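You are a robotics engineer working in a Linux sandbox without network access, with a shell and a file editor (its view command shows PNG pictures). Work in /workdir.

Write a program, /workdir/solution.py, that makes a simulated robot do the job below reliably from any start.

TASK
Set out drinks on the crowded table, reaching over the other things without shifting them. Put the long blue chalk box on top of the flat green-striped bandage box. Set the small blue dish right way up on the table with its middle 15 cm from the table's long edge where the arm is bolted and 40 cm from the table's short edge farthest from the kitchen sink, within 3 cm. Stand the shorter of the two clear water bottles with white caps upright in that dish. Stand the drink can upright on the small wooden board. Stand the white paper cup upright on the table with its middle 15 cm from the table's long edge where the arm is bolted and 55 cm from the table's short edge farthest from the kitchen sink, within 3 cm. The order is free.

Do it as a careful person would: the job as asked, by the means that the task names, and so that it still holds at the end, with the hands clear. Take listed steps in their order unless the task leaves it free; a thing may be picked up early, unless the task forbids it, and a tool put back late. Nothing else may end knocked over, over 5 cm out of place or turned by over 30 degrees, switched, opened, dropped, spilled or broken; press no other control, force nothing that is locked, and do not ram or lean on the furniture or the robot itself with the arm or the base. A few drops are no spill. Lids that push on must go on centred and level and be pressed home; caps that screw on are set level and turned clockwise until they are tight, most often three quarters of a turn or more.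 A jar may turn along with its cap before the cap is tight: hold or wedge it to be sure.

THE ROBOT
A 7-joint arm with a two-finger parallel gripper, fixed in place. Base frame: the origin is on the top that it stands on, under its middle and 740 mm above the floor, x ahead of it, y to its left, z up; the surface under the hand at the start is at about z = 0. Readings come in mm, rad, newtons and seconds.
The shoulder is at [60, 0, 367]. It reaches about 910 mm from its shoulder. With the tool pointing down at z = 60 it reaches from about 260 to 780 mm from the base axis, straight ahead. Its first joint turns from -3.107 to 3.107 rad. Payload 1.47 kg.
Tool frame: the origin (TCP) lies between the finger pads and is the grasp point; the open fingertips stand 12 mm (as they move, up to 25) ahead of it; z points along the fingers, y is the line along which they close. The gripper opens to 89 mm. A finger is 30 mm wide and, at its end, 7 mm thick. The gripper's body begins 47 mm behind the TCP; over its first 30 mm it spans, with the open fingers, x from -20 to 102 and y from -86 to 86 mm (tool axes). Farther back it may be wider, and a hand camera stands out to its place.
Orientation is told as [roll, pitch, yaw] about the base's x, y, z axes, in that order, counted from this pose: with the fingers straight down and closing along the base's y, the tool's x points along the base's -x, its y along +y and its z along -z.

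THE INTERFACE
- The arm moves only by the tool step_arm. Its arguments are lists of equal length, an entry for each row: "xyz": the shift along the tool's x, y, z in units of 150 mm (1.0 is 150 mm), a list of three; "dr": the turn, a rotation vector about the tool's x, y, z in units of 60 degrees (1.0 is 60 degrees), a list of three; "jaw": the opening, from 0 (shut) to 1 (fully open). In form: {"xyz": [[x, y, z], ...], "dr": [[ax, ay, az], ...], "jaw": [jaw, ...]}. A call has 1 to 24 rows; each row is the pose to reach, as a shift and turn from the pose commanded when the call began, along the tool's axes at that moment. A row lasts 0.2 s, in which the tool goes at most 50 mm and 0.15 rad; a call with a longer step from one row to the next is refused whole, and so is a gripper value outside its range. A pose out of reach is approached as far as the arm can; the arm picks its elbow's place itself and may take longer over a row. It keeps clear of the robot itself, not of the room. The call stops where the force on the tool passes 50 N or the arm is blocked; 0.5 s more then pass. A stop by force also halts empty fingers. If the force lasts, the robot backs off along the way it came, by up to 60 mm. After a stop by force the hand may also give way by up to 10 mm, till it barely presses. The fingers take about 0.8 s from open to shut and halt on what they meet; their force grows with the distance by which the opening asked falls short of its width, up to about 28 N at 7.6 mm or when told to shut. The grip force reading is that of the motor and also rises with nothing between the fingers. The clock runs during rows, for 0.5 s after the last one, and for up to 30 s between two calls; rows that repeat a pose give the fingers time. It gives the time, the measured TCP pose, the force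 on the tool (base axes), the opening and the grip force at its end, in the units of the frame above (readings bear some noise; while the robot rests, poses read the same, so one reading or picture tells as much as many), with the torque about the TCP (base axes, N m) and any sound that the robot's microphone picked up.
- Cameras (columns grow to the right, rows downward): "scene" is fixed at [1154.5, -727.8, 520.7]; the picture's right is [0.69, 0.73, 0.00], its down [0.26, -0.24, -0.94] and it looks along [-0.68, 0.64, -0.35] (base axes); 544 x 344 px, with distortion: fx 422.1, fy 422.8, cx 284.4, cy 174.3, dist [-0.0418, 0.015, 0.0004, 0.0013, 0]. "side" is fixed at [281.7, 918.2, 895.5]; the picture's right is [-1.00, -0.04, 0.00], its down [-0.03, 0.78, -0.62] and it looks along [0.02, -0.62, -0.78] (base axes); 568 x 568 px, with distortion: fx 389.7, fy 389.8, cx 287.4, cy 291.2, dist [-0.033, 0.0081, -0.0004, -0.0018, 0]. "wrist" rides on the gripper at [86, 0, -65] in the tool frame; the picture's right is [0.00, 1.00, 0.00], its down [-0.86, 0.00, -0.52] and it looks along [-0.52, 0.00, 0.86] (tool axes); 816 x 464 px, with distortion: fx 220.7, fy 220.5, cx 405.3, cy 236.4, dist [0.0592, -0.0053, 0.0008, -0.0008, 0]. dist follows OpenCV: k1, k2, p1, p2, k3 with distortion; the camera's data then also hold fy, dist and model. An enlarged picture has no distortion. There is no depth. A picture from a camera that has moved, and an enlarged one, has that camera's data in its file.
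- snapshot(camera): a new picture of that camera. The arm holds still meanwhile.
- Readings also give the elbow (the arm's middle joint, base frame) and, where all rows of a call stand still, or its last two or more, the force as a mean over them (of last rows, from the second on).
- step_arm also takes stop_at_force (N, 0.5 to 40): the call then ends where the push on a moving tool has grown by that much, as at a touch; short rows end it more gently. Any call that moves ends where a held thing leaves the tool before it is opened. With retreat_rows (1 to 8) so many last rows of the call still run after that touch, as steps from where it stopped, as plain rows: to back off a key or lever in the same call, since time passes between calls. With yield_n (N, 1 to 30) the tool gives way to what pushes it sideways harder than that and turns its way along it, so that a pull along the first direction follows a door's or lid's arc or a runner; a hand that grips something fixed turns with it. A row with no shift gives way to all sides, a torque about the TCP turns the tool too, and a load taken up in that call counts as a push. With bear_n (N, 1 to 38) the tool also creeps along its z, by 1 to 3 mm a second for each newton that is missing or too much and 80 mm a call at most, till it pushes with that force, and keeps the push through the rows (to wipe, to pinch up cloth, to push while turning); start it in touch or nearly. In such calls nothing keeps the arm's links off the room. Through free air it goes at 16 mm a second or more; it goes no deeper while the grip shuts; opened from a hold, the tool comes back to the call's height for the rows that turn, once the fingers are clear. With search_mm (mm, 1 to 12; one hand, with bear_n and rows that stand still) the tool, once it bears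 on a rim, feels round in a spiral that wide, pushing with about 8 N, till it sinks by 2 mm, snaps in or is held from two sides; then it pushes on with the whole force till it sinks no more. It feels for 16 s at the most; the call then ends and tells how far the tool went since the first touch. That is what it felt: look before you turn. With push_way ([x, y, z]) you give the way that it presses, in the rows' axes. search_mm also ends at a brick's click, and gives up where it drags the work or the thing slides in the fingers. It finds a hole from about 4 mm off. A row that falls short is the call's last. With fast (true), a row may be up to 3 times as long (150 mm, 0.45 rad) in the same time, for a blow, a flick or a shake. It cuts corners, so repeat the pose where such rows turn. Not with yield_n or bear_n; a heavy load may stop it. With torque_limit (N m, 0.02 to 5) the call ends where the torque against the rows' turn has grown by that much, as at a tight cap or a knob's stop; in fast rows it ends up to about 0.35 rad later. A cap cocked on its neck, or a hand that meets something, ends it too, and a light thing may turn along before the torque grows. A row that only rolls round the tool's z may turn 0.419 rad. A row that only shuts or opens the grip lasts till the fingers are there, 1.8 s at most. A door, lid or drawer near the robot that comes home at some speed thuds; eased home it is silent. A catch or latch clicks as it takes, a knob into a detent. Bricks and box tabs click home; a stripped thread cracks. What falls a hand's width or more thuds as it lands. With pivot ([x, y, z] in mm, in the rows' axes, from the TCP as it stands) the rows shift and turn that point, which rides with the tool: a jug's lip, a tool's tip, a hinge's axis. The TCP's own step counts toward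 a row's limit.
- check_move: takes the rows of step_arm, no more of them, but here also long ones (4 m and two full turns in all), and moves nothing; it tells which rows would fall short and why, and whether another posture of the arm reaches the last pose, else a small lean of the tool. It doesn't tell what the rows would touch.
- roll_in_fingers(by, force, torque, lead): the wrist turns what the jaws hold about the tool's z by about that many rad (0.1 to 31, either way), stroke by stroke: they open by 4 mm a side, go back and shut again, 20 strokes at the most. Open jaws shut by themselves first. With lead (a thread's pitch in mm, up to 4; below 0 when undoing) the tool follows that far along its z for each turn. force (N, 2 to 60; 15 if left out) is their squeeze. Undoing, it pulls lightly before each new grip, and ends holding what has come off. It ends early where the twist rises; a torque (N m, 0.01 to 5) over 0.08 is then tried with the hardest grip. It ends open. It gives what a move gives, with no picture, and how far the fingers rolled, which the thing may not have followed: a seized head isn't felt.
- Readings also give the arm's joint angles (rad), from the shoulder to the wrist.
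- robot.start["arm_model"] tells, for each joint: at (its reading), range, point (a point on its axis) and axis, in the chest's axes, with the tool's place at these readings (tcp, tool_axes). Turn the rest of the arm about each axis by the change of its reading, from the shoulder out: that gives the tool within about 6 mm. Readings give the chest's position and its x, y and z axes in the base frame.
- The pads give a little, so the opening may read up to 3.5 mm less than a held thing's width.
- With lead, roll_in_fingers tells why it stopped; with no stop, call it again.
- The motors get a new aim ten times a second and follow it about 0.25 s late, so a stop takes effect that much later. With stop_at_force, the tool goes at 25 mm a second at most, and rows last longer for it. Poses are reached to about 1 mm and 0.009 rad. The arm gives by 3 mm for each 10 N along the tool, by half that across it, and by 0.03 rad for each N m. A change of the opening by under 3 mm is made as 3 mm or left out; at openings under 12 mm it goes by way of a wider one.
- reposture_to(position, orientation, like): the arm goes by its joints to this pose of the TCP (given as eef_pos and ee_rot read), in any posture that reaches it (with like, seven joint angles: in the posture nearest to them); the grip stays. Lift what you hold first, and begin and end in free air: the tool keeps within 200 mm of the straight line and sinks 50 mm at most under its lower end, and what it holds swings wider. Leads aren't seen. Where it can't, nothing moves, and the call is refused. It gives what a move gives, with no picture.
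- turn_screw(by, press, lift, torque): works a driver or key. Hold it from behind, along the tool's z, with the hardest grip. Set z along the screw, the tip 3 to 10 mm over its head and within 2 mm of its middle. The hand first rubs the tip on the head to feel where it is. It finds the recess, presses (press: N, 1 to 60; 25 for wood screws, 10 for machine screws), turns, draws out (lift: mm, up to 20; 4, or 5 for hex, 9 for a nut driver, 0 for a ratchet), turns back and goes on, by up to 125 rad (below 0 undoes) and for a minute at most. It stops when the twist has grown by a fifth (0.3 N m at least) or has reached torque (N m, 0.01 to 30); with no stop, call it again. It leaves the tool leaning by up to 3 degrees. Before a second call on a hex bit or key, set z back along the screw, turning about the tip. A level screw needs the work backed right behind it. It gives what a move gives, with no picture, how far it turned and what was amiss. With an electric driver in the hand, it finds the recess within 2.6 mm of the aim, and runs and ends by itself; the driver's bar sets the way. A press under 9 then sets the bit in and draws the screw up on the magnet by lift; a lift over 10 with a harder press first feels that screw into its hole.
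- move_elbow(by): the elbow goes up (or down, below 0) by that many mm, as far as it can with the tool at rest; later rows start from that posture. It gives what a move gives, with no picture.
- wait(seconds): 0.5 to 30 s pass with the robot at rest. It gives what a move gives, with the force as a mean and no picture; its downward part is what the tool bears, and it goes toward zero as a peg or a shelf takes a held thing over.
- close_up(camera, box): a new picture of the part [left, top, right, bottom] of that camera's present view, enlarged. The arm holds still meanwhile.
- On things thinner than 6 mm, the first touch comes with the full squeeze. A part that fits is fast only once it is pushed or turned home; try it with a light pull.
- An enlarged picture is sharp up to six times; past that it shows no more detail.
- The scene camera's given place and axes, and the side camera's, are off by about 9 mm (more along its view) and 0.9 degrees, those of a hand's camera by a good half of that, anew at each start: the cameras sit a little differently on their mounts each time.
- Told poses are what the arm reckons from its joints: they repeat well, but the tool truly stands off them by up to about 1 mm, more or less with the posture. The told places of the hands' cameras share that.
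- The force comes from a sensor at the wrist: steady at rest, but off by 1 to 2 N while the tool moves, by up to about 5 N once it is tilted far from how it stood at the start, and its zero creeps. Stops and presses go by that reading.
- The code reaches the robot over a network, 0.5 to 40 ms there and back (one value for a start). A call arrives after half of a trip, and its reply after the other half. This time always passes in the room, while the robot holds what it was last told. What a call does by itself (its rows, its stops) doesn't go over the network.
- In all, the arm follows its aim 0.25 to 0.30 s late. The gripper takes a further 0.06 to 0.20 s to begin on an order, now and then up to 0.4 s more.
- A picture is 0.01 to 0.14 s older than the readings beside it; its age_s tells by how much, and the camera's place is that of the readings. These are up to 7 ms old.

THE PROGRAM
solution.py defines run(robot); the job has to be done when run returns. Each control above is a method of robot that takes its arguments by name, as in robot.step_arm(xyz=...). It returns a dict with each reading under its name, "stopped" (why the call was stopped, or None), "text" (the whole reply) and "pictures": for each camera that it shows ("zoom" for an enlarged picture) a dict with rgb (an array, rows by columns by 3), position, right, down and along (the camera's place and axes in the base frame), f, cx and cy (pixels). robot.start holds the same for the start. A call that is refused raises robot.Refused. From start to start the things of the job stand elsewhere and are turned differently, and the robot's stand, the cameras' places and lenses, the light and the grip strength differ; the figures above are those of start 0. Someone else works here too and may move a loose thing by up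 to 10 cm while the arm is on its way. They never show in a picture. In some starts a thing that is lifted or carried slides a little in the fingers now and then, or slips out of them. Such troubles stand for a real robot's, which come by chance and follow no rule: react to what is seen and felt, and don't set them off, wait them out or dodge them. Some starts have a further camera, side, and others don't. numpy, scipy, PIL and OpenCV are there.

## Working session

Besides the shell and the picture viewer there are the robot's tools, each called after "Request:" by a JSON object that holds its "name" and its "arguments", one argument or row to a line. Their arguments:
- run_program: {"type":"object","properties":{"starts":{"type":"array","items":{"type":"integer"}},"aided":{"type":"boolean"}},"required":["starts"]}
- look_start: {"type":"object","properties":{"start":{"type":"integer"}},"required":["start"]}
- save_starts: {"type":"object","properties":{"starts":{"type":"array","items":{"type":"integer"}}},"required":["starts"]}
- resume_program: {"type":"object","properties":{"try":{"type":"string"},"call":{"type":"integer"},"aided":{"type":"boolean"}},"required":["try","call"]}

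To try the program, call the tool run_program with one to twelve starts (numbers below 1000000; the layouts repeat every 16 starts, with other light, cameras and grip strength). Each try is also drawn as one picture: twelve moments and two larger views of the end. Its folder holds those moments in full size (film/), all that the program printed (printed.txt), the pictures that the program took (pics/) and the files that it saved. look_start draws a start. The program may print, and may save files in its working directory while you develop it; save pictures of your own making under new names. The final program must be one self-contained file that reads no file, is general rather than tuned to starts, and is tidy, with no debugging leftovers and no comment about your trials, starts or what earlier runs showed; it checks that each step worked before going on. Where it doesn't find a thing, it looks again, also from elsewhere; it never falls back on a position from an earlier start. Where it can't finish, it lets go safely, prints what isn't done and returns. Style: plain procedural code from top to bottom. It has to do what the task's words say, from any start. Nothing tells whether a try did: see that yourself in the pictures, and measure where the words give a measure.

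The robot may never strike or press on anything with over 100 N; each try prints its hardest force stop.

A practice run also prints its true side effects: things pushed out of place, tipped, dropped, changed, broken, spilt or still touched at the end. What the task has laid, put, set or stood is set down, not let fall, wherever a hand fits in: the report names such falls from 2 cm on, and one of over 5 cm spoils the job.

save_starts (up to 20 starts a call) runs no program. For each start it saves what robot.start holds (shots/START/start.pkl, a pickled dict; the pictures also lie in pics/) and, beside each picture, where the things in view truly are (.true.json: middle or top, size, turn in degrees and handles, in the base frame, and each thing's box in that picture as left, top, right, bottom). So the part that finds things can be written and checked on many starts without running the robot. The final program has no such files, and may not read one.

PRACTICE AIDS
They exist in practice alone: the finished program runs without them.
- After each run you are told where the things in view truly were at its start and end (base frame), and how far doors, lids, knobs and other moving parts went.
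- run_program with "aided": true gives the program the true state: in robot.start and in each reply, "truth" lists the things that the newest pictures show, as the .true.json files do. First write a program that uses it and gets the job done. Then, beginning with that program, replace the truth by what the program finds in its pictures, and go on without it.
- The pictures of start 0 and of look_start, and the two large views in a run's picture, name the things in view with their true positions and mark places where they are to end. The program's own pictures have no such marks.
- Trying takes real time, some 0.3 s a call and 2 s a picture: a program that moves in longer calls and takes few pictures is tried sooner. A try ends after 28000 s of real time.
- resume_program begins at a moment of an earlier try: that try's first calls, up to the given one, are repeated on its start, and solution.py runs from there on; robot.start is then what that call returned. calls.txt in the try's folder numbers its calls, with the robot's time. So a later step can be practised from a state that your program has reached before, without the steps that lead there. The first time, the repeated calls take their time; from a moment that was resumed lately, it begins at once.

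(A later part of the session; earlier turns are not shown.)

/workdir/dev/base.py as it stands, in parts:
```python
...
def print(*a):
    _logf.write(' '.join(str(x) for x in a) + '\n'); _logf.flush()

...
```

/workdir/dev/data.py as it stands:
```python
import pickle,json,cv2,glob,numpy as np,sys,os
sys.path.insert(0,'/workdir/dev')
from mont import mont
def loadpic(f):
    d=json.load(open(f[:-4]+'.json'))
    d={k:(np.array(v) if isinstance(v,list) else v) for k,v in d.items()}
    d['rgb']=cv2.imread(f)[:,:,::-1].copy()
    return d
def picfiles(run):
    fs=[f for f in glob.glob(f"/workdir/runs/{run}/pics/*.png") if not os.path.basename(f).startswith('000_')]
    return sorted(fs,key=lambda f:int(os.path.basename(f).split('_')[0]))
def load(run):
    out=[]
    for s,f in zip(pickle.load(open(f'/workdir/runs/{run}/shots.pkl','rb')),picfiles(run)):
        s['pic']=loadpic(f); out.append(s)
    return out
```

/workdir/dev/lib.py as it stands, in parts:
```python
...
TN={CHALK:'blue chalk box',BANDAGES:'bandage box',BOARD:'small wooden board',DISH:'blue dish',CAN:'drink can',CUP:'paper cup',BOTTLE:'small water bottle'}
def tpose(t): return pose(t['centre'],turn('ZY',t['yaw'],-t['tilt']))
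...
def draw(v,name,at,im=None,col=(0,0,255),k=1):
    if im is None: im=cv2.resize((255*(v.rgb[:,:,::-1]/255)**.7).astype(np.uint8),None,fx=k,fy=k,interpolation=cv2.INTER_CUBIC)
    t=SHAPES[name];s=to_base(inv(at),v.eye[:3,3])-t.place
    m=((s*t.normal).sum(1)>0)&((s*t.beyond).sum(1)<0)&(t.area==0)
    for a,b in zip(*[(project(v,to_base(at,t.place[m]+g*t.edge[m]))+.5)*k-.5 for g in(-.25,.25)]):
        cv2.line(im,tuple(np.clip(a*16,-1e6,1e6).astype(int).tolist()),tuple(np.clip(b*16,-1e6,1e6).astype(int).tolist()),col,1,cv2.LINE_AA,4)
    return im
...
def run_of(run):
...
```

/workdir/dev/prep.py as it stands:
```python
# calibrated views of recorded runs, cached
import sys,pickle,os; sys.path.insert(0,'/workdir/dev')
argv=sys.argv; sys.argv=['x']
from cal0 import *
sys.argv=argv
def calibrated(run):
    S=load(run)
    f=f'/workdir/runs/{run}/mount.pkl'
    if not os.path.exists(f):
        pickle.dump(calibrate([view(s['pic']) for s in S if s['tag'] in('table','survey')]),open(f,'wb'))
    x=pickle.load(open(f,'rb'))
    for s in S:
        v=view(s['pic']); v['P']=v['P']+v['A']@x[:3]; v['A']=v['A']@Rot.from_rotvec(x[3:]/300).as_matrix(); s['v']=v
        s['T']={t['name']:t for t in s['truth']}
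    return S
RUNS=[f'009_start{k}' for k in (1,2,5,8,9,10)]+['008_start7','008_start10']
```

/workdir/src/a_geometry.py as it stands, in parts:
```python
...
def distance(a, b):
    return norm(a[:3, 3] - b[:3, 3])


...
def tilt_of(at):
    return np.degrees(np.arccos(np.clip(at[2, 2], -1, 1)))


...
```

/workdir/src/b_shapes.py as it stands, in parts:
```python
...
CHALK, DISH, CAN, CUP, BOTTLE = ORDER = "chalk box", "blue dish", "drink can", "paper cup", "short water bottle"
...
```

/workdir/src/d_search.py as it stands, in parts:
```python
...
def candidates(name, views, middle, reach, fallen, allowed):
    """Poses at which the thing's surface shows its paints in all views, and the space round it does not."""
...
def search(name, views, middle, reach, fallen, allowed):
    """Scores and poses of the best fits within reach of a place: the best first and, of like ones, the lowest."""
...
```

Request:
{"name": "run_program", "arguments": {
  "starts": [203,208,215,204,205,212,214,207],
  "aided": true
}}

```text
start 203: the program ran to its end; ended at 648 s after 537 calls; force stops 0; side effects: none; picture: runs/017_start203/film.png
truly, at the start (base frame, mm): blue chalk box middle [526.0, 207.0, 43.0], turned 43.0 degrees; bandage box middle [696.0, 390.0, 31.0], turned 33.0 degrees; blue dish middle [584.0, 276.0, 24.0], turned 45.0 degrees; bare table strip top [156.0, 156.0, 0.0], turned 45.0 degrees; small water bottle middle [805.0, 363.0, 63.0], turned -5.0 degrees; drink can middle [313.0, 57.0, 53.0], turned 39.0 degrees; small wooden board middle [545.0, 230.0, 6.0], turned 45.0 degrees; paper cup middle [791.0, -94.0, 80.0], turned 18.0 degrees; low grey mug middle [538.0, 41.0, 32.0], turned 70.0 degrees; green cup middle [632.0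, 91.0, 29.0], turned 100.0 degrees; white mug middle [584.0, -60.0, 42.0], turned -128.0 degrees; green cup middle [477.0, -122.0, 29.0], turned -139.0 degrees; marker cap middle [419.0, -182.0, 72.0], turned -24.0 degrees; red wooden block middle [644.0, 316.0, 21.0], turned 45.0 degrees; toothbrush middle [685.0, -22.0, 69.0], turned 72.0 degrees; large glasses case lid middle [718.0, 197.0, 45.0], turned to -0.0 degrees (shut 0.0, open 108.0)
truly, at the end (base frame, mm): blue chalk box middle [694.0, 391.0, 59.0], turned 33.0 degrees; bandage box middle [696.0, 390.0, 31.0], turned 33.0 degrees; blue dish middle [338.0, 303.0, 13.0], turned 60.0 degrees; bare table strip top [156.0, 156.0, 0.0], turned 45.0 degrees; small water bottle middle [338.0, 304.0, 67.0], turned 20.0 degrees; drink can middle [544.0, 231.0, 64.0], turned 56.0 degrees; small wooden board middle [545.0, 230.0, 6.0], turned 45.0 degrees; paper cup middle [233.0, 200.0, 35.0], turned 173.0 degrees; red wooden block middle [644.0, 316.0, 21.0], turned 45.0 degrees; small water bottle cap middle [338.0, 304.0, 128.0], turned 20.0 degrees; large glasses case lid middle [718.0, 197.0, 45.0], turned to -0.0 degrees (shut 0.0, open 108.0); white memo pad middle [702.0, 382.0, 10.0], turned 37.0 degrees; large glasses case middle [718.0, 197.0, 14.0], turned -17.0 degrees; green cup middle [632.0, 91.0, 29.0], turned 100.0 degrees; water bottle cap middle [885.0, 266.0, 186.0], turned 10.0 degrees; green cup middle [815.0, 268.0, 29.0], turned -72.0 degrees
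truly, parts that move: large glasses case lid turns from 0 (shut) to 108 (open) degrees: -0 at the start, -0 to -0 on the way, -0 at the end; flashlight switch slides from 0 (shut) to 7 (open) mm: -0 at the start, -0 to -0 on the way, -0 at the end; red tin lid turns from 0 (shut) to 108 (open) degrees: -0 at the start, -0 to -0 on the way, -0 at the end; thick catalog cover turns from 0 (shut) to 175 (open) degrees: -0 at the start, -0 to -0 on the way, -0 at the end; phone lid turns from 0 (shut) to 155 (open) degrees: -0 at the start, -0 to -0 on the way, -0 at the end
The chalk box is in its place.
The blue dish is in its place.
The drink can is in its place.
The paper cup is in its place.
The short water bottle is in its place.

start 208: the program ran to its end; ended at 958 s after 777 calls; force stops 0; side effects: none; picture: runs/017_start208/film.png
truly, at the start (base frame, mm): blue chalk box middle [491.0, 172.0, 43.0], turned 43.0 degrees; bandage box middle [661.0, 355.0, 31.0], turned 33.0 degrees; blue dish middle [549.0, 240.0, 24.0], turned 45.0 degrees; bare table strip top [120.0, 120.0, 0.0], turned 45.0 degrees; small water bottle middle [769.0, 328.0, 63.0], turned -5.0 degrees; drink can middle [322.0, 25.0, 53.0], turned 104.0 degrees; small wooden board middle [509.0, 195.0, 6.0], turned 45.0 degrees; paper cup middle [756.0, -130.0, 80.0], turned 18.0 degrees; low grey mug middle [503.0, 6.0, 32.0], turned 70.0 degrees; green cup middle [596.0, 55.0, 29.0], turned 100.0 degrees; white mug middle [549.0, -95.0, 42.0], turned -128.0 degrees; toothbrush middle [649.0, -57.0, 69.0], turned 72.0 degrees; red tin lid middle [640.0, -75.0, 52.0], turned to -0.0 degrees (shut 0.0, open 108.0); large glasses case lid middle [682.0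, 162.0, 45.0], turned to -0.0 degrees (shut 0.0, open 108.0); vitamin bottle cap middle [582.0, -155.0, 71.0], turned 150.0 degrees; green cup middle [441.0, -157.0, 29.0], turned -139.0 degrees
truly, at the end (base frame, mm): blue chalk box middle [660.0, 353.0, 59.0], turned 33.0 degrees; bandage box middle [661.0, 355.0, 31.0], turned 33.0 degrees; blue dish middle [305.0, 267.0, 13.0], turned -90.0 degrees; small water bottle middle [305.0, 267.0, 67.0], turned 108.0 degrees; drink can middle [509.0, 194.0, 64.0], turned 121.0 degrees; small wooden board middle [509.0, 195.0, 6.0], turned 45.0 degrees; paper cup middle [215.0, 161.0, 35.0], turned -110.0 degrees; small water bottle cap middle [305.0, 267.0, 128.0], turned 108.0 degrees; red wooden block middle [608.0, 281.0, 21.0], turned 45.0 degrees; large glasses case lid middle [682.0, 162.0, 45.0], turned to -0.0 degrees (shut 0.0, open 108.0); white memo pad middle [666.0, 346.0, 10.0], turned 37.0 degrees; large glasses case middle [682.0, 162.0, 14.0], turned -17.0 degrees; green cup middle [596.0, 55.0, 29.0], turned 100.0 degrees; water bottle cap middle [850.0, 230.0, 186.0], turned 10.0 degrees; green cup middle [779.0, 232.0, 29.0], turned -72.0 degrees; low grey mug middle [503.0, 6.0, 32.0], turned 70.0 degrees
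truly, parts that move: red tin lid turns from 0 (shut) to 108 (open) degrees: -0 at the start, -0 to -0 on the way, -0 at the end; large glasses case lid turns from 0 (shut) to 108 (open) degrees: -0 at the start, -0 to -0 on the way, -0 at the end; flashlight switch slides from 0 (shut) to 7 (open) mm: -0 at the start, -0 to -0 on the way, -0 at the end; thick catalog cover turns from 0 (shut) to 175 (open) degrees: -0 at the start, -0 to -0 on the way, -0 at the end; phone lid turns from 0 (shut) to 155 (open) degrees: -0 at the start, -0 to -0 on the way, -0 at the end
The chalk box is in its place.
The blue dish is in its place.
The drink can is in its place.
The paper cup is in its place.
The short water bottle is in its place.

start 215: the program ran to its end; ended at 831 s after 677 calls; force stops 0; side effects: none; picture: runs/017_start215/film.png
truly, at the start (base frame, mm): blue chalk box middle [519.0, -226.0, 43.0], turned -2.0 degrees; bandage box middle [768.0, -216.0, 31.0], turned -12.0 degrees; blue dish middle [608.0, -218.0, 24.0], turned 0.0 degrees; bare table strip top [220.0, 0.0, 0.0], turned 0.0 degrees; small water bottle middle [826.0, -312.0, 63.0], turned -50.0 degrees; drink can middle [273.0, -130.0, 53.0], turned -9.0 degrees; small wooden board middle [548.0, -222.0, 6.0], turned 0.0 degrees; paper cup middle [493.0, -626.0, 80.0], turned -27.0 degrees; marker cap middle [168.0, -425.0, 72.0], turned -69.0 degrees; flashlight switch middle [225.0, -537.0, 60.0], slid to -0.0 (shut 0.0, open 7.0); vitamin bottle cap middle [352.0, -521.0, 71.0], turned 105.0 degrees; green marker middle [134.0, -442.0, 47.0], turned -69.0 degrees; flashlight middle [231.0, -547.0, 47.0], turned 101.0 degrees; green cup middle [251.0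, -423.0, 29.0], turned 176.0 degrees; cherry drink bottle cap middle [-21.0, -354.0, 145.0], turned 15.0 degrees; wrist strap middle [244.0, -559.0, 44.0]
truly, at the end (base frame, mm): blue chalk box middle [766.0, -217.0, 59.0], turned -12.0 degrees; bandage box middle [769.0, -216.0, 31.0], turned -12.0 degrees; blue dish middle [455.0, -26.0, 13.0], turned 16.0 degrees; bare table strip top [220.0, 0.0, 0.0], turned 0.0 degrees; small water bottle middle [455.0, -29.0, 67.0], turned -60.0 degrees; drink can middle [549.0, -223.0, 64.0], turned -43.0 degrees; small wooden board middle [548.0, -222.0, 6.0], turned 0.0 degrees; paper cup middle [311.0, -36.0, 35.0], turned 164.0 degrees; small water bottle cap middle [455.0, -29.0, 128.0], turned -60.0 degrees; red wooden block middle [679.0, -232.0, 21.0], turned 0.0 degrees; large glasses case lid middle [647.0, -368.0, 45.0], turned to -0.0 degrees (shut 0.0, open 108.0); white memo pad middle [766.0, -226.0, 10.0], turned -8.0 degrees; large glasses case middle [647.0, -368.0, 14.0], turned -62.0 degrees; green cup middle [511.0, -382.0, 29.0], turned 55.0 degrees; water bottle cap middle [814.0, -438.0, 186.0], turned -35.0 degrees; green cup middle [766.0, -387.0, 29.0], turned -117.0 degrees
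truly, parts that move: flashlight switch slides from 0 (shut) to 7 (open) mm: -0 at the start, -0 to -0 on the way, -0 at the end; red tin lid turns from 0 (shut) to 108 (open) degrees: -0 at the start, -0 to -0 on the way, -0 at the end; thick catalog cover turns from 0 (shut) to 175 (open) degrees: -0 at the start, -0 to -0 on the way, -0 at the end; large glasses case lid turns from 0 (shut) to 108 (open) degrees: -0 at the start, -0 to -0 on the way, -0 at the end; phone lid turns from 0 (shut) to 155 (open) degrees: -0 at the start, -0 to -0 on the way, -0 at the end; green book cover turns from 0 (shut) to 175 (open) degrees: -0 at the start, -0 to -0 on the way, -0 at the end
The chalk box is in its place.
The blue dish is in its place.
The drink can is in its place.
The paper cup is in its place.
The short water bottle is in its place.

start 204: the program ran to its end; ended at 971 s after 827 calls; force stops 0; side effects: blue dish tipped; picture: runs/017_start204/film.png
truly, at the start (base frame, mm): blue chalk box middle [526.0, 207.0, 43.0], turned 43.0 degrees; bandage box middle [696.0, 390.0, 31.0], turned 33.0 degrees; blue dish middle [584.0, 276.0, 24.0], turned 45.0 degrees; bare table strip top [156.0, 156.0, 0.0], turned 45.0 degrees; small water bottle middle [805.0, 363.0, 63.0], turned -5.0 degrees; drink can middle [334.0, 3.0, 53.0], turned 46.0 degrees; small wooden board middle [545.0, 230.0, 6.0], turned 45.0 degrees; paper cup middle [791.0, -94.0, 80.0], turned 18.0 degrees; low grey mug middle [538.0, 41.0, 32.0], turned 70.0 degrees; green cup middle [632.0, 91.0, 29.0], turned 100.0 degrees; marker cap middle [419.0, -182.0, 72.0], turned -24.0 degrees; green cup middle [477.0, -122.0, 29.0], turned -139.0 degrees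; white mug middle [584.0, -60.0, 42.0], turned -128.0 degrees; tub lid middle [226.0, -146.0, 44.0], turned 45.0 degrees; vitamin bottle cap middle [617.0, -120.0, 71.0], turned 150.0 degrees; toothbrush middle [685.0, -22.0, 69.0], turned 72.0 degrees
truly, at the end (base frame, mm): blue chalk box middle [693.0, 389.0, 59.0], turned 33.0 degrees; bandage box middle [696.0, 390.0, 31.0], turned 33.0 degrees; blue dish middle [349.0, 330.0, 13.0], turned -170.0 degrees; bare table strip top [156.0, 156.0, 0.0], turned 45.0 degrees; small water bottle middle [350.0, 331.0, 89.0], turned -130.0 degrees; drink can middle [545.0, 230.0, 64.0], turned 76.0 degrees; small wooden board middle [545.0, 230.0, 6.0], turned 45.0 degrees; paper cup middle [233.0, 197.0, 35.0], turned -49.0 degrees; small water bottle cap middle [350.0, 331.0, 150.0], turned -130.0 degrees; red wooden block middle [644.0, 316.0, 21.0], turned 45.0 degrees; large glasses case lid middle [718.0, 197.0, 45.0], turned to -0.0 degrees (shut 0.0, open 108.0); white memo pad middle [702.0, 382.0, 10.0], turned 37.0 degrees; large glasses case middle [718.0, 197.0, 14.0], turned -17.0 degrees; green cup middle [632.0, 91.0, 29.0], turned 100.0 degrees; water bottle cap middle [885.0, 266.0, 186.0], turned 10.0 degrees; green cup middle [815.0, 268.0, 29.0], turned -72.0 degrees
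truly, parts that move: flashlight switch slides from 0 (shut) to 7 (open) mm: -0 at the start, -0 to -0 on the way, -0 at the end; red tin lid turns from 0 (shut) to 108 (open) degrees: -0 at the start, -0 to -0 on the way, -0 at the end; thick catalog cover turns from 0 (shut) to 175 (open) degrees: -0 at the start, -0 to -0 on the way, -0 at the end; large glasses case lid turns from 0 (shut) to 108 (open) degrees: -0 at the start, -0 to -0 on the way, -0 at the end; phone lid turns from 0 (shut) to 155 (open) degrees: -0 at the start, -0 to -0 on the way, -0 at the end
The chalk box is in its place.
Not done: the blue dish is not in its place.
The drink can is in its place.
The paper cup is in its place.
The short water bottle is in its place.

start 205: the program ran to its end; ended at 1272 s after 1083 calls; force stops 0; side effects: small water tipped; blue box was dropped, not set down; picture: runs/017_start205/film.png
truly, at the start (base frame, mm): blue chalk box middle [526.0, 207.0, 43.0], turned 43.0 degrees; bandage box middle [696.0, 390.0, 31.0], turned 33.0 degrees; blue dish middle [584.0, 276.0, 24.0], turned 45.0 degrees; bare table strip top [156.0, 156.0, 0.0], turned 45.0 degrees; small water bottle middle [805.0, 363.0, 63.0], turned -5.0 degrees; drink can middle [292.0, -19.0, 53.0], turned -77.0 degrees; small wooden board middle [545.0, 230.0, 6.0], turned 45.0 degrees; paper cup middle [791.0, -94.0, 80.0], turned 18.0 degrees; low grey mug middle [538.0, 41.0, 32.0], turned 70.0 degrees; white mug middle [584.0, -60.0, 42.0], turned -128.0 degrees; green cup middle [632.0, 91.0, 29.0], turned 100.0 degrees; green cup middle [477.0, -122.0, 29.0], turned -139.0 degrees; vitamin bottle cap middle [617.0, -120.0, 71.0], turned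 150.0 degrees; toothbrush middle [685.0, -22.0, 69.0], turned 72.0 degrees; marker cap middle [419.0, -182.0, 72.0], turned -24.0 degrees; red tin lid middle [675.0, -40.0, 52.0], turned to -0.0 degrees (shut 0.0, open 108.0)
truly, at the end (base frame, mm): blue chalk box middle [568.0, 196.0, 24.0], turned 43.0 degrees; bandage box middle [696.0, 390.0, 31.0], turned 33.0 degrees; blue dish middle [302.0, 285.0, 13.0], turned 52.0 degrees; bare table strip top [156.0, 156.0, 0.0], turned 45.0 degrees; small water bottle middle [411.0, 319.0, 24.0], turned 99.0 degrees; drink can middle [541.0, 235.0, 64.0], turned -73.0 degrees; small wooden board middle [545.0, 230.0, 6.0], turned 45.0 degrees; paper cup middle [235.0, 188.0, 35.0], turned -109.0 degrees; small water bottle cap middle [471.0, 328.0, 24.0], turned 99.0 degrees; red wooden block middle [644.0, 316.0, 21.0], turned 45.0 degrees; large glasses case lid middle [718.0, 197.0, 45.0], turned to -0.0 degrees (shut 0.0, open 108.0); white memo pad middle [702.0, 382.0, 10.0], turned 37.0 degrees; large glasses case middle [718.0, 197.0, 14.0], turned -17.0 degrees; green cup middle [632.0, 91.0, 29.0], turned 100.0 degrees; water bottle cap middle [885.0, 266.0, 186.0], turned 10.0 degrees; green cup middle [815.0, 268.0, 29.0], turned -72.0 degrees
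truly, parts that move: red tin lid turns from 0 (shut) to 108 (open) degrees: -0 at the start, -0 to -0 on the way, -0 at the end; flashlight switch slides from 0 (shut) to 7 (open) mm: -0 at the start, -0 to -0 on the way, -0 at the end; thick catalog cover turns from 0 (shut) to 175 (open) degrees: -0 at the start, -0 to -0 on the way, -0 at the end; large glasses case lid turns from 0 (shut) to 108 (open) degrees: -0 at the start, -0 to -0 on the way, -0 at the end; phone lid turns from 0 (shut) to 155 (open) degrees: -0 at the start, -0 to -0 on the way, -0 at the end
Not done: the chalk box is not in its place.
Not done: the blue dish is not in its place.
The drink can is in its place.
The paper cup is in its place.
Not done: the short water bottle is not in its place.

start 212: the program ran to its end; ended at 1085 s after 885 calls; force stops 0; side effects: small water tipped; small water was dropped, not set down; picture: runs/017_start212/film.png
truly, at the start (base frame, mm): blue chalk box middle [491.0, 172.0, 43.0], turned 43.0 degrees; bandage box middle [661.0, 355.0, 31.0], turned 33.0 degrees; blue dish middle [549.0, 240.0, 24.0], turned 45.0 degrees; bare table strip top [120.0, 120.0, 0.0], turned 45.0 degrees; small water bottle middle [769.0, 328.0, 63.0], turned -5.0 degrees; drink can middle [276.0, 54.0, 53.0], turned -162.0 degrees; small wooden board middle [509.0, 195.0, 6.0], turned 45.0 degrees; paper cup middle [756.0, -130.0, 80.0], turned 18.0 degrees; red wooden block middle [609.0, 281.0, 21.0], turned 45.0 degrees
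truly, at the end (base frame, mm): blue chalk box middle [659.0, 355.0, 59.0], turned 33.0 degrees; bandage box middle [661.0, 355.0, 31.0], turned 33.0 degrees; blue dish middle [306.0, 269.0, 13.0], turned 18.0 degrees; bare table strip top [120.0, 120.0, 0.0], turned 45.0 degrees; small water bottle middle [393.0, 283.0, 24.0], turned -132.0 degrees; drink can middle [513.0, 196.0, 64.0], turned -109.0 degrees; small wooden board middle [509.0, 195.0, 6.0], turned 45.0 degrees; paper cup middle [217.0, 164.0, 35.0], turned 142.0 degrees; red wooden block middle [608.0, 282.0, 21.0], turned 47.0 degrees; large glasses case lid middle [682.0, 162.0, 45.0], turned to -0.0 degrees (shut 0.0, open 108.0); white memo pad middle [666.0, 346.0, 10.0], turned 37.0 degrees; small water bottle cap middle [346.0, 323.0, 24.0], turned -132.0 degrees; large glasses case middle [682.0, 162.0, 14.0], turned -17.0 degrees; green cup middle [596.0, 55.0, 29.0], turned 100.0 degrees; water bottle cap middle [850.0, 230.0, 186.0], turned 10.0 degrees; green cup middle [779.0, 232.0, 29.0], turned -72.0 degrees
truly, parts that move: flashlight switch slides from 0 (shut) to 7 (open) mm: -0 at the start, -0 to -0 on the way, -0 at the end; red tin lid turns from 0 (shut) to 108 (open) degrees: -0 at the start, -0 to -0 on the way, -0 at the end; thick catalog cover turns from 0 (shut) to 175 (open) degrees: -0 at the start, -0 to -0 on the way, -0 at the end; large glasses case lid turns from 0 (shut) to 108 (open) degrees: -0 at the start, -0 to -0 on the way, -0 at the end; phone lid turns from 0 (shut) to 155 (open) degrees: -0 at the start, -0 to -0 on the way, -0 at the end
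The chalk box is in its place.
The blue dish is in its place.
The drink can is in its place.
The paper cup is in its place.
Not done: the short water bottle is not in its place.

start 214: the program ran to its end; ended at 941 s after 752 calls; force stops 0; side effects: none; picture: runs/017_start214/film.png
truly, at the start (base frame, mm): blue chalk box middle [526.0, 207.0, 43.0], turned 43.0 degrees; bandage box middle [696.0, 390.0, 31.0], turned 33.0 degrees; blue dish middle [584.0, 276.0, 24.0], turned 45.0 degrees; bare table strip top [156.0, 156.0, 0.0], turned 45.0 degrees; small water bottle middle [805.0, 363.0, 63.0], turned -5.0 degrees; drink can middle [309.0, -9.0, 53.0], turned 56.0 degrees; small wooden board middle [545.0, 230.0, 6.0], turned 45.0 degrees; paper cup middle [791.0, -94.0, 80.0], turned 18.0 degrees; low grey mug middle [538.0, 41.0, 32.0], turned 70.0 degrees; green cup middle [632.0, 91.0, 29.0], turned 100.0 degrees; marker cap middle [419.0, -182.0, 72.0], turned -24.0 degrees; green cup middle [477.0, -122.0, 29.0], turned -139.0 degrees; white mug middle [584.0, -60.0, 42.0], turned -128.0 degrees; tub lid middle [226.0, -146.0, 44.0], turned 45.0 degrees; vitamin bottle cap middle [617.0, -120.0, 71.0], turned 150.0 degrees
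truly, at the end (base frame, mm): blue chalk box middle [693.0, 391.0, 59.0], turned 33.0 degrees; bandage box middle [696.0, 390.0, 31.0], turned 33.0 degrees; blue dish middle [338.0, 304.0, 13.0], turned 106.0 degrees; bare table strip top [156.0, 156.0, 0.0], turned 45.0 degrees; small water bottle middle [782.0, 324.0, 63.0], turned 50.0 degrees; drink can middle [547.0, 234.0, 64.0], turned 71.0 degrees; small wooden board middle [545.0, 230.0, 6.0], turned 45.0 degrees; paper cup middle [233.0, 198.0, 35.0], turned 111.0 degrees; red wooden block middle [644.0, 316.0, 21.0], turned 45.0 degrees; small water bottle cap middle [782.0, 324.0, 124.0], turned 50.0 degrees; large glasses case lid middle [718.0, 197.0, 45.0], turned to -0.0 degrees (shut 0.0, open 108.0); white memo pad middle [702.0, 382.0, 10.0], turned 37.0 degrees; large glasses case middle [718.0, 197.0, 14.0], turned -17.0 degrees; green cup middle [632.0, 91.0, 29.0], turned 100.0 degrees; water bottle cap middle [885.0, 266.0, 186.0], turned 10.0 degrees; green cup middle [819.0, 252.0, 29.0], turned -67.0 degrees
truly, parts that move: flashlight switch slides from 0 (shut) to 7 (open) mm: -0 at the start, -0 to -0 on the way, -0 at the end; red tin lid turns from 0 (shut) to 108 (open) degrees: -0 at the start, -0 to -0 on the way, -0 at the end; thick catalog cover turns from 0 (shut) to 175 (open) degrees: -0 at the start, -0 to -0 on the way, -0 at the end; large glasses case lid turns from 0 (shut) to 108 (open) degrees: -0 at the start, -0 to -0 on the way, -0 at the end; phone lid turns from 0 (shut) to 155 (open) degrees: -0 at the start, -0 to -0 on the way, -0 at the end
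The chalk box is in its place.
The blue dish is in its place.
The drink can is in its place.
The paper cup is in its place.
Not done: the short water bottle is not in its place.

start 207: the program ran to its end; ended at 670 s after 547 calls; force stops 0; side effects: none; picture: runs/017_start207/film.png
truly, at the start (base frame, mm): blue chalk box middle [526.0, 207.0, 43.0], turned 43.0 degrees; bandage box middle [696.0, 390.0, 31.0], turned 33.0 degrees; blue dish middle [584.0, 276.0, 24.0], turned 45.0 degrees; bare table strip top [156.0, 156.0, 0.0], turned 45.0 degrees; small water bottle middle [805.0, 363.0, 63.0], turned -5.0 degrees; drink can middle [307.0, -13.0, 53.0], turned -54.0 degrees; small wooden board middle [545.0, 230.0, 6.0], turned 45.0 degrees; paper cup middle [791.0, -94.0, 80.0], turned 18.0 degrees; red wooden block middle [644.0, 316.0, 21.0], turned 45.0 degrees; low grey mug middle [538.0, 41.0, 32.0], turned 70.0 degrees; green cup middle [632.0, 91.0, 29.0], turned 100.0 degrees; large glasses case lid middle [718.0, 197.0, 45.0], turned to -0.0 degrees (shut 0.0, open 108.0); large glasses case middle [718.0, 197.0, 14.0], turned -17.0 degrees; white memo pad middle [702.0, 382.0, 10.0], turned 37.0 degrees; small water bottle cap middle [805.0, 363.0, 124.0], turned -5.0 degrees; toothbrush middle [685.0, -22.0, 69.0], turned 72.0 degrees
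truly, at the end (base frame, mm): blue chalk box middle [694.0, 390.0, 59.0], turned 33.0 degrees; bandage box middle [696.0, 390.0, 31.0], turned 33.0 degrees; blue dish middle [341.0, 305.0, 13.0], turned 50.0 degrees; bare table strip top [156.0, 156.0, 0.0], turned 45.0 degrees; small water bottle middle [342.0, 306.0, 67.0], turned 21.0 degrees; drink can middle [545.0, 231.0, 64.0], turned -25.0 degrees; small wooden board middle [545.0, 230.0, 6.0], turned 45.0 degrees; paper cup middle [235.0, 200.0, 35.0], turned 171.0 degrees; red wooden block middle [645.0, 317.0, 21.0], turned 43.0 degrees; small water bottle cap middle [342.0, 306.0, 128.0], turned 21.0 degrees; large glasses case lid middle [718.0, 197.0, 45.0], turned to -0.0 degrees (shut 0.0, open 108.0); white memo pad middle [702.0, 382.0, 10.0], turned 37.0 degrees; large glasses case middle [718.0, 197.0, 14.0], turned -17.0 degrees; green cup middle [632.0, 91.0, 29.0], turned 100.0 degrees; water bottle cap middle [885.0, 266.0, 186.0], turned 10.0 degrees; green cup middle [815.0, 268.0, 29.0], turned -72.0 degrees
truly, parts that move: large glasses case lid turns from 0 (shut) to 108 (open) degrees: -0 at the start, -0 to -0 on the way, -0 at the end; flashlight switch slides from 0 (shut) to 7 (open) mm: -0 at the start, -0 to -0 on the way, -0 at the end; red tin lid turns from 0 (shut) to 108 (open) degrees: -0 at the start, -0 to -0 on the way, -0 at the end; thick catalog cover turns from 0 (shut) to 175 (open) degrees: -0 at the start, -0 to -0 on the way, -0 at the end; phone lid turns from 0 (shut) to 155 (open) degrees: -0 at the start, -0 to -0 on the way, -0 at the end
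The chalk box is in its place.
The blue dish is in its place.
The drink can is in its place.
The paper cup is in its place.
The short water bottle is in its place.
```

```bash
cd /workdir; sed -n '/INJECTED drop chalk/,/search blue dish r140/p' runs/017_start205/log.txt | grep -v work_on | cut -c1-150 | head -44; echo; sed -n '/INJECTED drop short/,$p' runs/017_start214/log.txt | grep -v work_on | cut -c1-150 | head -34
```

```text
 69 p20  101s INJECTED drop chalk box [553,228,156] [569.0, 199.0, 30.0] 95
 69 p20  101s carry FALSE
 81 p23  111s search chalk box r140 fallen 0.37 [572,195,23] t5 err[2.5,-4.0,-7.3] T95 | 0.28 d58
 81 p23  111s is_lookalike chalk box 0.28 was 0.22
 81 p23  111s find chalk box NOT FOUND
108 p32  144s search chalk box r620 fallen 0.48 [571,200,32] t90 err[2.1,1.0,1.7] T95 | 0.28 d260
117 p35  158s search chalk box r140 fallen 0.31 [577,258,37] t90 err[8.5,58.9,7.0] T95 | 0.29 d13
117 p35  158s is_lookalike chalk box 0.31 was 0.22
117 p35  158s is_lookalike chalk box 0.29 was 0.24
117 p35  158s is_lookalike chalk box 0.29 was 0.21
117 p35  158s is_lookalike chalk box 0.28 was 0.21
117 p35  158s find chalk box NOT FOUND
117 p35  158s is_lookalike chalk box 0.28 was 0.27
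117 p35  158s is_lookalike chalk box 0.29 was 0.28
117 p35  158s is_lookalike chalk box 0.29 was 0.28
117 p35  158s is_lookalike chalk box 0.28 was 0.28
127 p38  170s search bandage box r140 0.73 [695,388,30] t0 err[-0.9,-2.2,-0.9] T0
155 p47  205s search chalk box r620 fallen 0.48 [571,200,32] t90 err[1.9,1.1,2.0] T95 | 0.29 d260
164 p50  219s search chalk box r140 fallen 0.30 [579,258,30] t90 err[9.8,59.4,0.2] T95 | 0.29 d7
164 p50  219s is_lookalike chalk box 0.29 was 0.22
164 p50  219s is_lookalike chalk box 0.29 was 0.22
164 p50  219s is_lookalike chalk box 0.30 was 0.21
164 p50  219s find chalk box NOT FOUND
164 p50  219s is_lookalike chalk box 0.29 was 0.28
164 p50  219s is_lookalike chalk box 0.29 was 0.28
164 p50  219s is_lookalike chalk box 0.27 was 0.28
164 p50  219s is_lookalike chalk box 0.30 was 0.21
173 p53  229s search blue dish r140 0.75 [595,289,41] t39 err[1.1,-1.8,-0.2] T39 | 0.43 d18

562 p133 730s INJECTED drop short water bottle [782,352,239] [782.0, 324.0, 63.0] 0
562 p133 730s carry FALSE
564 p133 733s arrived SHORT [-6,-2,-10] q[0.5,1.2,0.0,0.4,-0.0,1.2,0.0]
573 p136 741s search short water bottle r140 fallen 0.26 [732,399,21] t90 err[-50.2,74.9,-41.7] T0 | 0.26 d5
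573 p136 741s is_lookalike short water bottle 0.27 was 0.38
573 p136 741s find short water bottle NOT FOUND
601 p145 772s search short water bottle r620 fallen 0.60 [781,325,63] t0 err[-0.6,1.5,-0.0] T0 | 0.37 d120
611 p148 784s search short water bottle r140 fallen 0.26 [726,401,30] t90 err[-56.1,76.8,-32.5] T0 | 0.25 d35
611 p148 784s find short water bottle NOT FOUND
611 p148 784s is_lookalike short water bottle 0.37 was 0.20
611 p148 784s is_lookalike short water bottle 0.30 was 0.23
611 p148 784s is_lookalike short water bottle 0.28 was 0.28
611 p148 784s is_lookalike short water bottle 0.27 was 0.26
621 p151 794s search blue dish r140 fallen 0.80 [337,306,12] t1 err[-1.2,1.6,-1.2] T0 | 0.81 d23
648 p160 827s search short water bottle r620 fallen 0.60 [781,326,63] t0 err[-0.5,1.7,-0.3] T0 | 0.38 d121
658 p163 840s search short water bottle r140 fallen 0.26 [726,401,29] t90 err[-56.1,76.7,-33.6] T0 | 0.24 d20
658 p163 840s find short water bottle NOT FOUND
658 p163 840s is_lookalike short water bottle 0.38 was 0.24
658 p163 840s is_lookalike short water bottle 0.30 was 0.23
658 p163 840s is_lookalike short water bottle 0.28 was 0.28
658 p163 840s is_lookalike short water bottle 0.27 was 0.26
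686 p172 873s search short water bottle r620 fallen 0.60 [782,326,63] t0 err[-0.5,1.5,-0.3] T0 | 0.42 d121
696 p175 885s search short water bottle r140 fallen 0.26 [726,401,29] t90 err[-56.1,76.6,-34.0] T0 | 0.25 d36
696 p175 885s find short water bottle NOT FOUND
696 p175 885s is_lookalike short water bottle 0.42 was 0.26
696 p175 885s is_lookalike short water bottle 0.37 was 0.26
696 p175 885s is_lookalike short water bottle 0.28 was 0.28
696 p175 885s is_lookalike short water bottle 0.27 was 0.26
706 p178 895s search blue dish r140 fallen 0.80 [337,306,12] t2 err[-1.1,1.7,-1.3] T0 | 0.80 d24
715 p181 903s search paper cup r140 fallen 0.46 [232,199,34] t0 err[-0.8,1.4,-0.8] T0 | 0.25 d10
724 p184 912s search drink can r140 fallen 0.41 [546,235,65] t0 err[-0.8,0.6,0.6] T0 | 0.29 d20
733 p187 921s search wooden board r140 0.63 [543,231,7] t0 err[-1.6,1.4,1.1] T0 | 0.34 d58
743 p190 932s search chalk box r140 fallen 0.68 [692,392,59] t1 err[-1.4,1.0,-0.4] T0
752 p193 941s search bandage box r140 0.59 [694,390,29] t0 err[-2.3,0.5,-2.1] T0
```

```bash
cd /workdir && sed -n '/INJECTED drop short/,$p' runs/017_start212/log.txt | grep -v work_on | cut -c1-150 | sed 's/short water bottle/B/' | head -52; echo; sed -n '/INJECTED drop short/,$p' runs/017_start205/log.txt | grep -v work_on | cut -c1-150 | sed 's/short water bottle/B/'| head -30
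```

```text
582 p142 743s INJECTED drop B [520,273,256] [393.0, 283.0, 24.0] 90
582 p142 743s carry FALSE
593 p145 754s search B r140 fallen 0.47 [393,283,23] t90 err[0.1,0.3,-1.1] T90 | 0.36 d7
602 p148 764s search B r140 fallen 0.49 [393,284,21] t90 err[-0.1,0.9,-2.7] T90 | 0.40 d6
611 p151 771s search blue dish r140 fallen 0.80 [307,270,12] t1 err[0.5,1.2,-1.2] T0 | 0.80 d24
620 p154 780s search B r140 fallen 0.49 [393,284,21] t90 err[0.0,1.1,-2.6] T90 | 0.40 d6
620 p154 780s plan B cost inf 
620 p154 780s plan B cost inf 
620 p154 780s plan B cost 5.9 [438,41,37,-29,-82,-11] w49/72
625 p155 789s still_there B True 0.45 d6.0
626 p155 792s    stopped: stopped in row 14: the force on the  [393,284,38] F [0.5,0.4,1.1] w 71.5
629 p155 797s take B FALSE w71.5 ff0.0 q[0.8,0.5,-0.0,1.6,-0.1,1.6,1.5]
638 p158 805s search B r140 fallen 0.49 [393,284,21] t90 err[-0.1,1.2,-3.3] T90 | 0.40 d6
647 p161 813s search blue dish r140 fallen 0.80 [306,270,12] t1 err[0.5,1.2,-0.9] T0 | 0.80 d23
656 p164 822s search B r140 fallen 0.48 [393,284,21] t90 err[-0.1,1.0,-2.8] T90 | 0.40 d6
656 p164 822s plan B cost inf 
656 p164 822s plan B cost inf 
656 p164 822s plan B cost 7.8 [438,40,30,15,-81,2] w49/72
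661 p165 831s still_there B True 0.40 d0.0
664 p166 836s still_there B FALSE 0.30 d45.7
667 p166 840s take B FALSE w71.5 ff0.1 q[0.7,-0.2,0.0,2.6,0.1,0.5,1.3]
676 p169 849s search B r140 fallen 0.49 [393,284,21] t90 err[0.0,1.2,-2.9] T90 | 0.41 d6
685 p172 857s search blue dish r140 fallen 0.80 [306,270,12] t1 err[0.5,1.4,-1.0] T0 | 0.80 d23
694 p175 866s search B r140 fallen 0.49 [393,284,21] t90 err[-0.1,1.1,-3.0] T90 | 0.40 d5
694 p175 866s plan B cost inf 
694 p175 866s plan B cost inf 
694 p175 866s plan B cost 10.3 [437,41,38,-28,-82,-16] w49/72
699 p176 875s still_there B True 0.48 d6.0
700 p176 879s    stopped: stopped in row 14: the force on the  [391,287,39] F [0.1,0.4,1.4] w 71.5
703 p176 884s take B FALSE w71.5 ff0.0 q[0.9,0.4,-0.0,1.7,-0.2,1.6,1.5]
712 p179 894s search B r140 fallen 0.48 [393,284,22] t90 err[-0.2,1.0,-2.4] T90 | 0.40 d6
721 p182 902s search blue dish r140 fallen 0.80 [307,270,12] t1 err[0.5,1.1,-1.2] T0 | 0.80 d23
730 p185 912s search B r140 fallen 0.49 [393,284,21] t90 err[0.1,1.0,-3.0] T90 | 0.40 d6
730 p185 912s plan B cost inf 
730 p185 912s plan B cost inf 
730 p185 912s plan B cost 11.6 [439,40,31,14,-80,8] w49/72
735 p186 921s still_there B FALSE 0.38 d26.8
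738 p186 926s take B FALSE w71.5 ff0.2 q[0.6,-0.2,0.0,2.6,0.3,0.6,1.1]
747 p189 935s search B r140 fallen 0.49 [393,284,21] t90 err[-0.1,1.0,-3.0] T90 | 0.40 d6
756 p192 942s search blue dish r140 fallen 0.81 [307,270,12] t1 err[0.6,1.2,-0.8] T0 | 0.80 d23
765 p195 952s search B r140 fallen 0.50 [393,284,21] t90 err[-0.1,1.3,-3.3] T90 | 0.41 d6
765 p195 952s plan B cost inf 
765 p195 952s plan B cost inf 
765 p195 952s plan B cost 14.1 [439,40,31,-16,-80,3] w49/72
770 p196 961s still_there B True 0.39 d6.0
773 p197 965s still_there B FALSE 0.23 d48.4
776 p197 970s take B FALSE w71.5 ff0.0 q[0.6,0.2,0.0,1.9,0.0,1.3,1.4]
785 p200 980s search B r140 fallen 0.48 [393,284,21] t90 err[-0.2,1.0,-2.5] T90 | 0.40 d6
794 p203 987s search blue dish r140 fallen 0.80 [306,270,12] t1 err[0.4,1.2,-1.0] T0 | 0.80 d23
803 p206 996s search B r140 fallen 0.49 [393,284,22] t90 err[-0.1,1.0,-2.4] T90 | 0.40 d6
803 p206 996s plan B cost inf 
803 p206 996s plan B cost inf 

525 p133 642s INJECTED drop B [448,320,239] [380.0, 257.0, 24.0] 90
525 p133 642s carry FALSE
536 p136 653s search B r140 fallen 0.43 [380,255,21] t90 err[0.0,-2.0,-3.2] T90 | 0.35 d6
545 p139 661s search B r140 fallen 0.43 [380,256,24] t90 err[0.4,-1.0,0.2] T90 | 0.40 d6
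554 p142 668s search blue dish r140 fallen 0.81 [329,308,13] t1 err[0.6,-1.5,0.1] T0 | 0.80 d23
563 p145 676s search B r140 fallen 0.44 [380,256,23] t90 err[0.1,-1.3,-0.8] T90 | 0.40 d5
563 p145 676s plan B cost 14.0 [396,38,36,28,4,19] w49/72
563 p145 676s plan B cost 18.7 [392,38,36,34,2,19] w49/72
568 p146 684s still_there B True 0.48 d0.0
571 p147 688s still_there B True 0.43 d0.0
572 p147 694s    moved: blue dish [-15,-19,6] tilt 13
572 p147 694s    moved: small water bottle [-1,3,0] tilt 90
572 p147 694s take B True w43.8 ff21.1 q[2.6,-1.0,-2.2,2.7,0.5,-0.5,-1.2]
573 p147 698s    moved: blue dish [5,-2,96] tilt 9
574 p147 701s    moved: blue dish [-9,3,13] tilt 31
575 p147 702s    moved: blue dish [-22,6,16] tilt 48
576 p147 704s    moved: blue dish [-17,9,17] tilt 67
577 p147 705s    moved: blue dish [-13,16,17] tilt 87
579 p148 706s still_there blue dish FALSE 0.05 d81.6
580 p148 708s    moved: blue dish [0,1,36] tilt 87
581 p148 709s    moved: blue dish [-68,47,-7] tilt 88
585 p149 712s    moved: blue dish [45,-31,4] tilt 88
587 p150 713s search blue dish r130 fallen none
587 p150 713s find blue dish NOT FOUND
589 p150 714s    moved: blue dish [22,-15,2] tilt 87
591 p151 715s still_there blue dish True 0.00 d0.0
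594 p151 722s    moved: blue dish [0,0,-72] tilt 87
595 p151 728s    moved: blue dish [0,0,-62] tilt 87
596 p151 729s    stopped: stopped in row 2: the force on the t [335,320,80] F [-0.9,-1.2,1.1] w 43.0
597 p151 730s set_down True [422,49,80,-60,0,0] dz-1.2 F[-0.8,-1.2,0.9] q[0.9,1.2,-0.0,1.1,0.0,1.9,0.0]
```

```bash
cd /workdir && cat > /tmp/t1.py <<'EOF'
exec(open('/workdir/dev/lib.py').read())
ims=[]
for run,name,ks in (('017_start214',BOTTLE,(146,147,148)),('017_start205',CHALK,(33,34,35))):
    job=run_of(run);V=job.V(*ks);t=job.S[ks[-1]].T[TN[name]];print(t)
    at=tpose(t);ok=lambda p:np.ones(len(p),bool)
    for fallen in (False,True):
        t0=time.time();C=candidates(name,V,at[:3,3],140,fallen,ok)
        print(fallen,[(int(distance(c,at)),int(tilt_of(c))) for c in C],round(time.time()-t0,1))
        R=search(name,V,at[:3,3],140,fallen,ok);print([(round(s,2),int(distance(a,at)),int(tilt_of(a))) for s,a in R],round(time.time()-t0,1))
    ims+=[cv2.resize(draw(v,name,R[0][1]),(600,341)) for v in V]
cv2.imwrite('/tmp/a.png',np.vstack([np.hstack(ims[:3]),np.hstack(ims[3:])]))
EOF
python /tmp/t1.py
```

```text
{'name': 'small water bottle', 'centre': [782.0, 324.0, 63.0], 'size': [50.0, 50.0, 126.0], 'yaw': 50.0, 'tilt': 0, 'foot_top_z': [0.0, 126.0]}
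False [(17, 0), (82, 0), (33, 0), (21, 0), (137, 0), (19, 0), (76, 0), (110, 0), (69, 0), (103, 0), (138, 0), (78, 0), (108, 0), (131, 0), (69, 0), (129, 0), (121, 0), (78, 0), (94, 0), (104, 0), (119, 0), (61, 0), (114, 0), (94, 0)] 0.0
[(np.float64(0.47), 2, 0), (np.float64(0.47), 2, 0), (np.float64(0.26), 118, 0), (np.float64(0.24), 119, 6), (np.float64(0.23), 118, 0)] 0.5
True [(103, 90), (96, 90), (98, 90), (82, 89), (114, 90), (79, 89), (135, 90), (80, 89), (51, 90), (127, 90), (93, 90), (76, 90), (100, 90), (86, 89), (28, 90), (116, 90), (115, 90), (104, 90), (128, 90), (117, 90), (127, 90), (84, 90), (96, 89), (145, 90), (105, 89), (58, 90), (116, 90), (104, 90), (147, 89), (147, 90), (63, 180), (96, 90), (91, 90), (132, 90), (140, 89), (132, 90), (108, 90), (93, 90), (64, 89), (106, 90)] 0.2
[(np.float64(0.27), 99, 90), (np.float64(0.25), 98, 90), (np.float64(0.25), 103, 90), (np.float64(0.24), 101, 90), (np.float64(0.22), 97, 89)] 0.9
{'name': 'blue chalk box', 'centre': [569.0, 199.0, 30.0], 'size': [112.0, 26.0, 36.0], 'yaw': 45.0, 'tilt': 95, 'foot_top_z': [11.0, 49.0]}
False [(27, 0), (13, 15), (46, 0), (13, 14), (25, 15), (18, 15), (40, 0), (36, 0), (36, 0), (36, 15), (22, 15), (21, 0), (44, 15), (10, 15), (13, 14), (43, 0), (13, 15), (13, 15), (38, 0), (36, 15), (50, 15), (30, 0), (19, 15), (51, 15)] 0.3
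[(np.float64(0.57), 9, 43), (np.float64(0.47), 19, 0), (np.float64(0.45), 7, 15), (np.float64(0.43), 15, 9), (np.float64(0.42), 15, 0)] 1.1
True [(13, 90), (29, 0), (18, 89), (16, 90), (14, 90), (32, 90), (30, 89), (24, 89), (19, 89), (18, 90), (38, 89), (40, 89), (31, 90), (36, 90), (13, 89), (61, 89), (14, 89), (38, 90), (48, 89), (40, 90), (32, 90), (22, 90), (38, 90), (24, 90), (30, 89), (13, 90), (50, 89), (34, 89), (34, 89), (10, 90), (27, 89), (13, 15), (18, 90), (18, 90), (16, 90), (78, 89), (54, 89), (24, 90), (50, 89), (35, 90)] 1.6
[(np.float64(0.61), 8, 91), (np.float64(0.61), 8, 90), (np.float64(0.6), 8, 51), (np.float64(0.48), 27, 89), (np.float64(0.45), 12, 89)] 3.6
```

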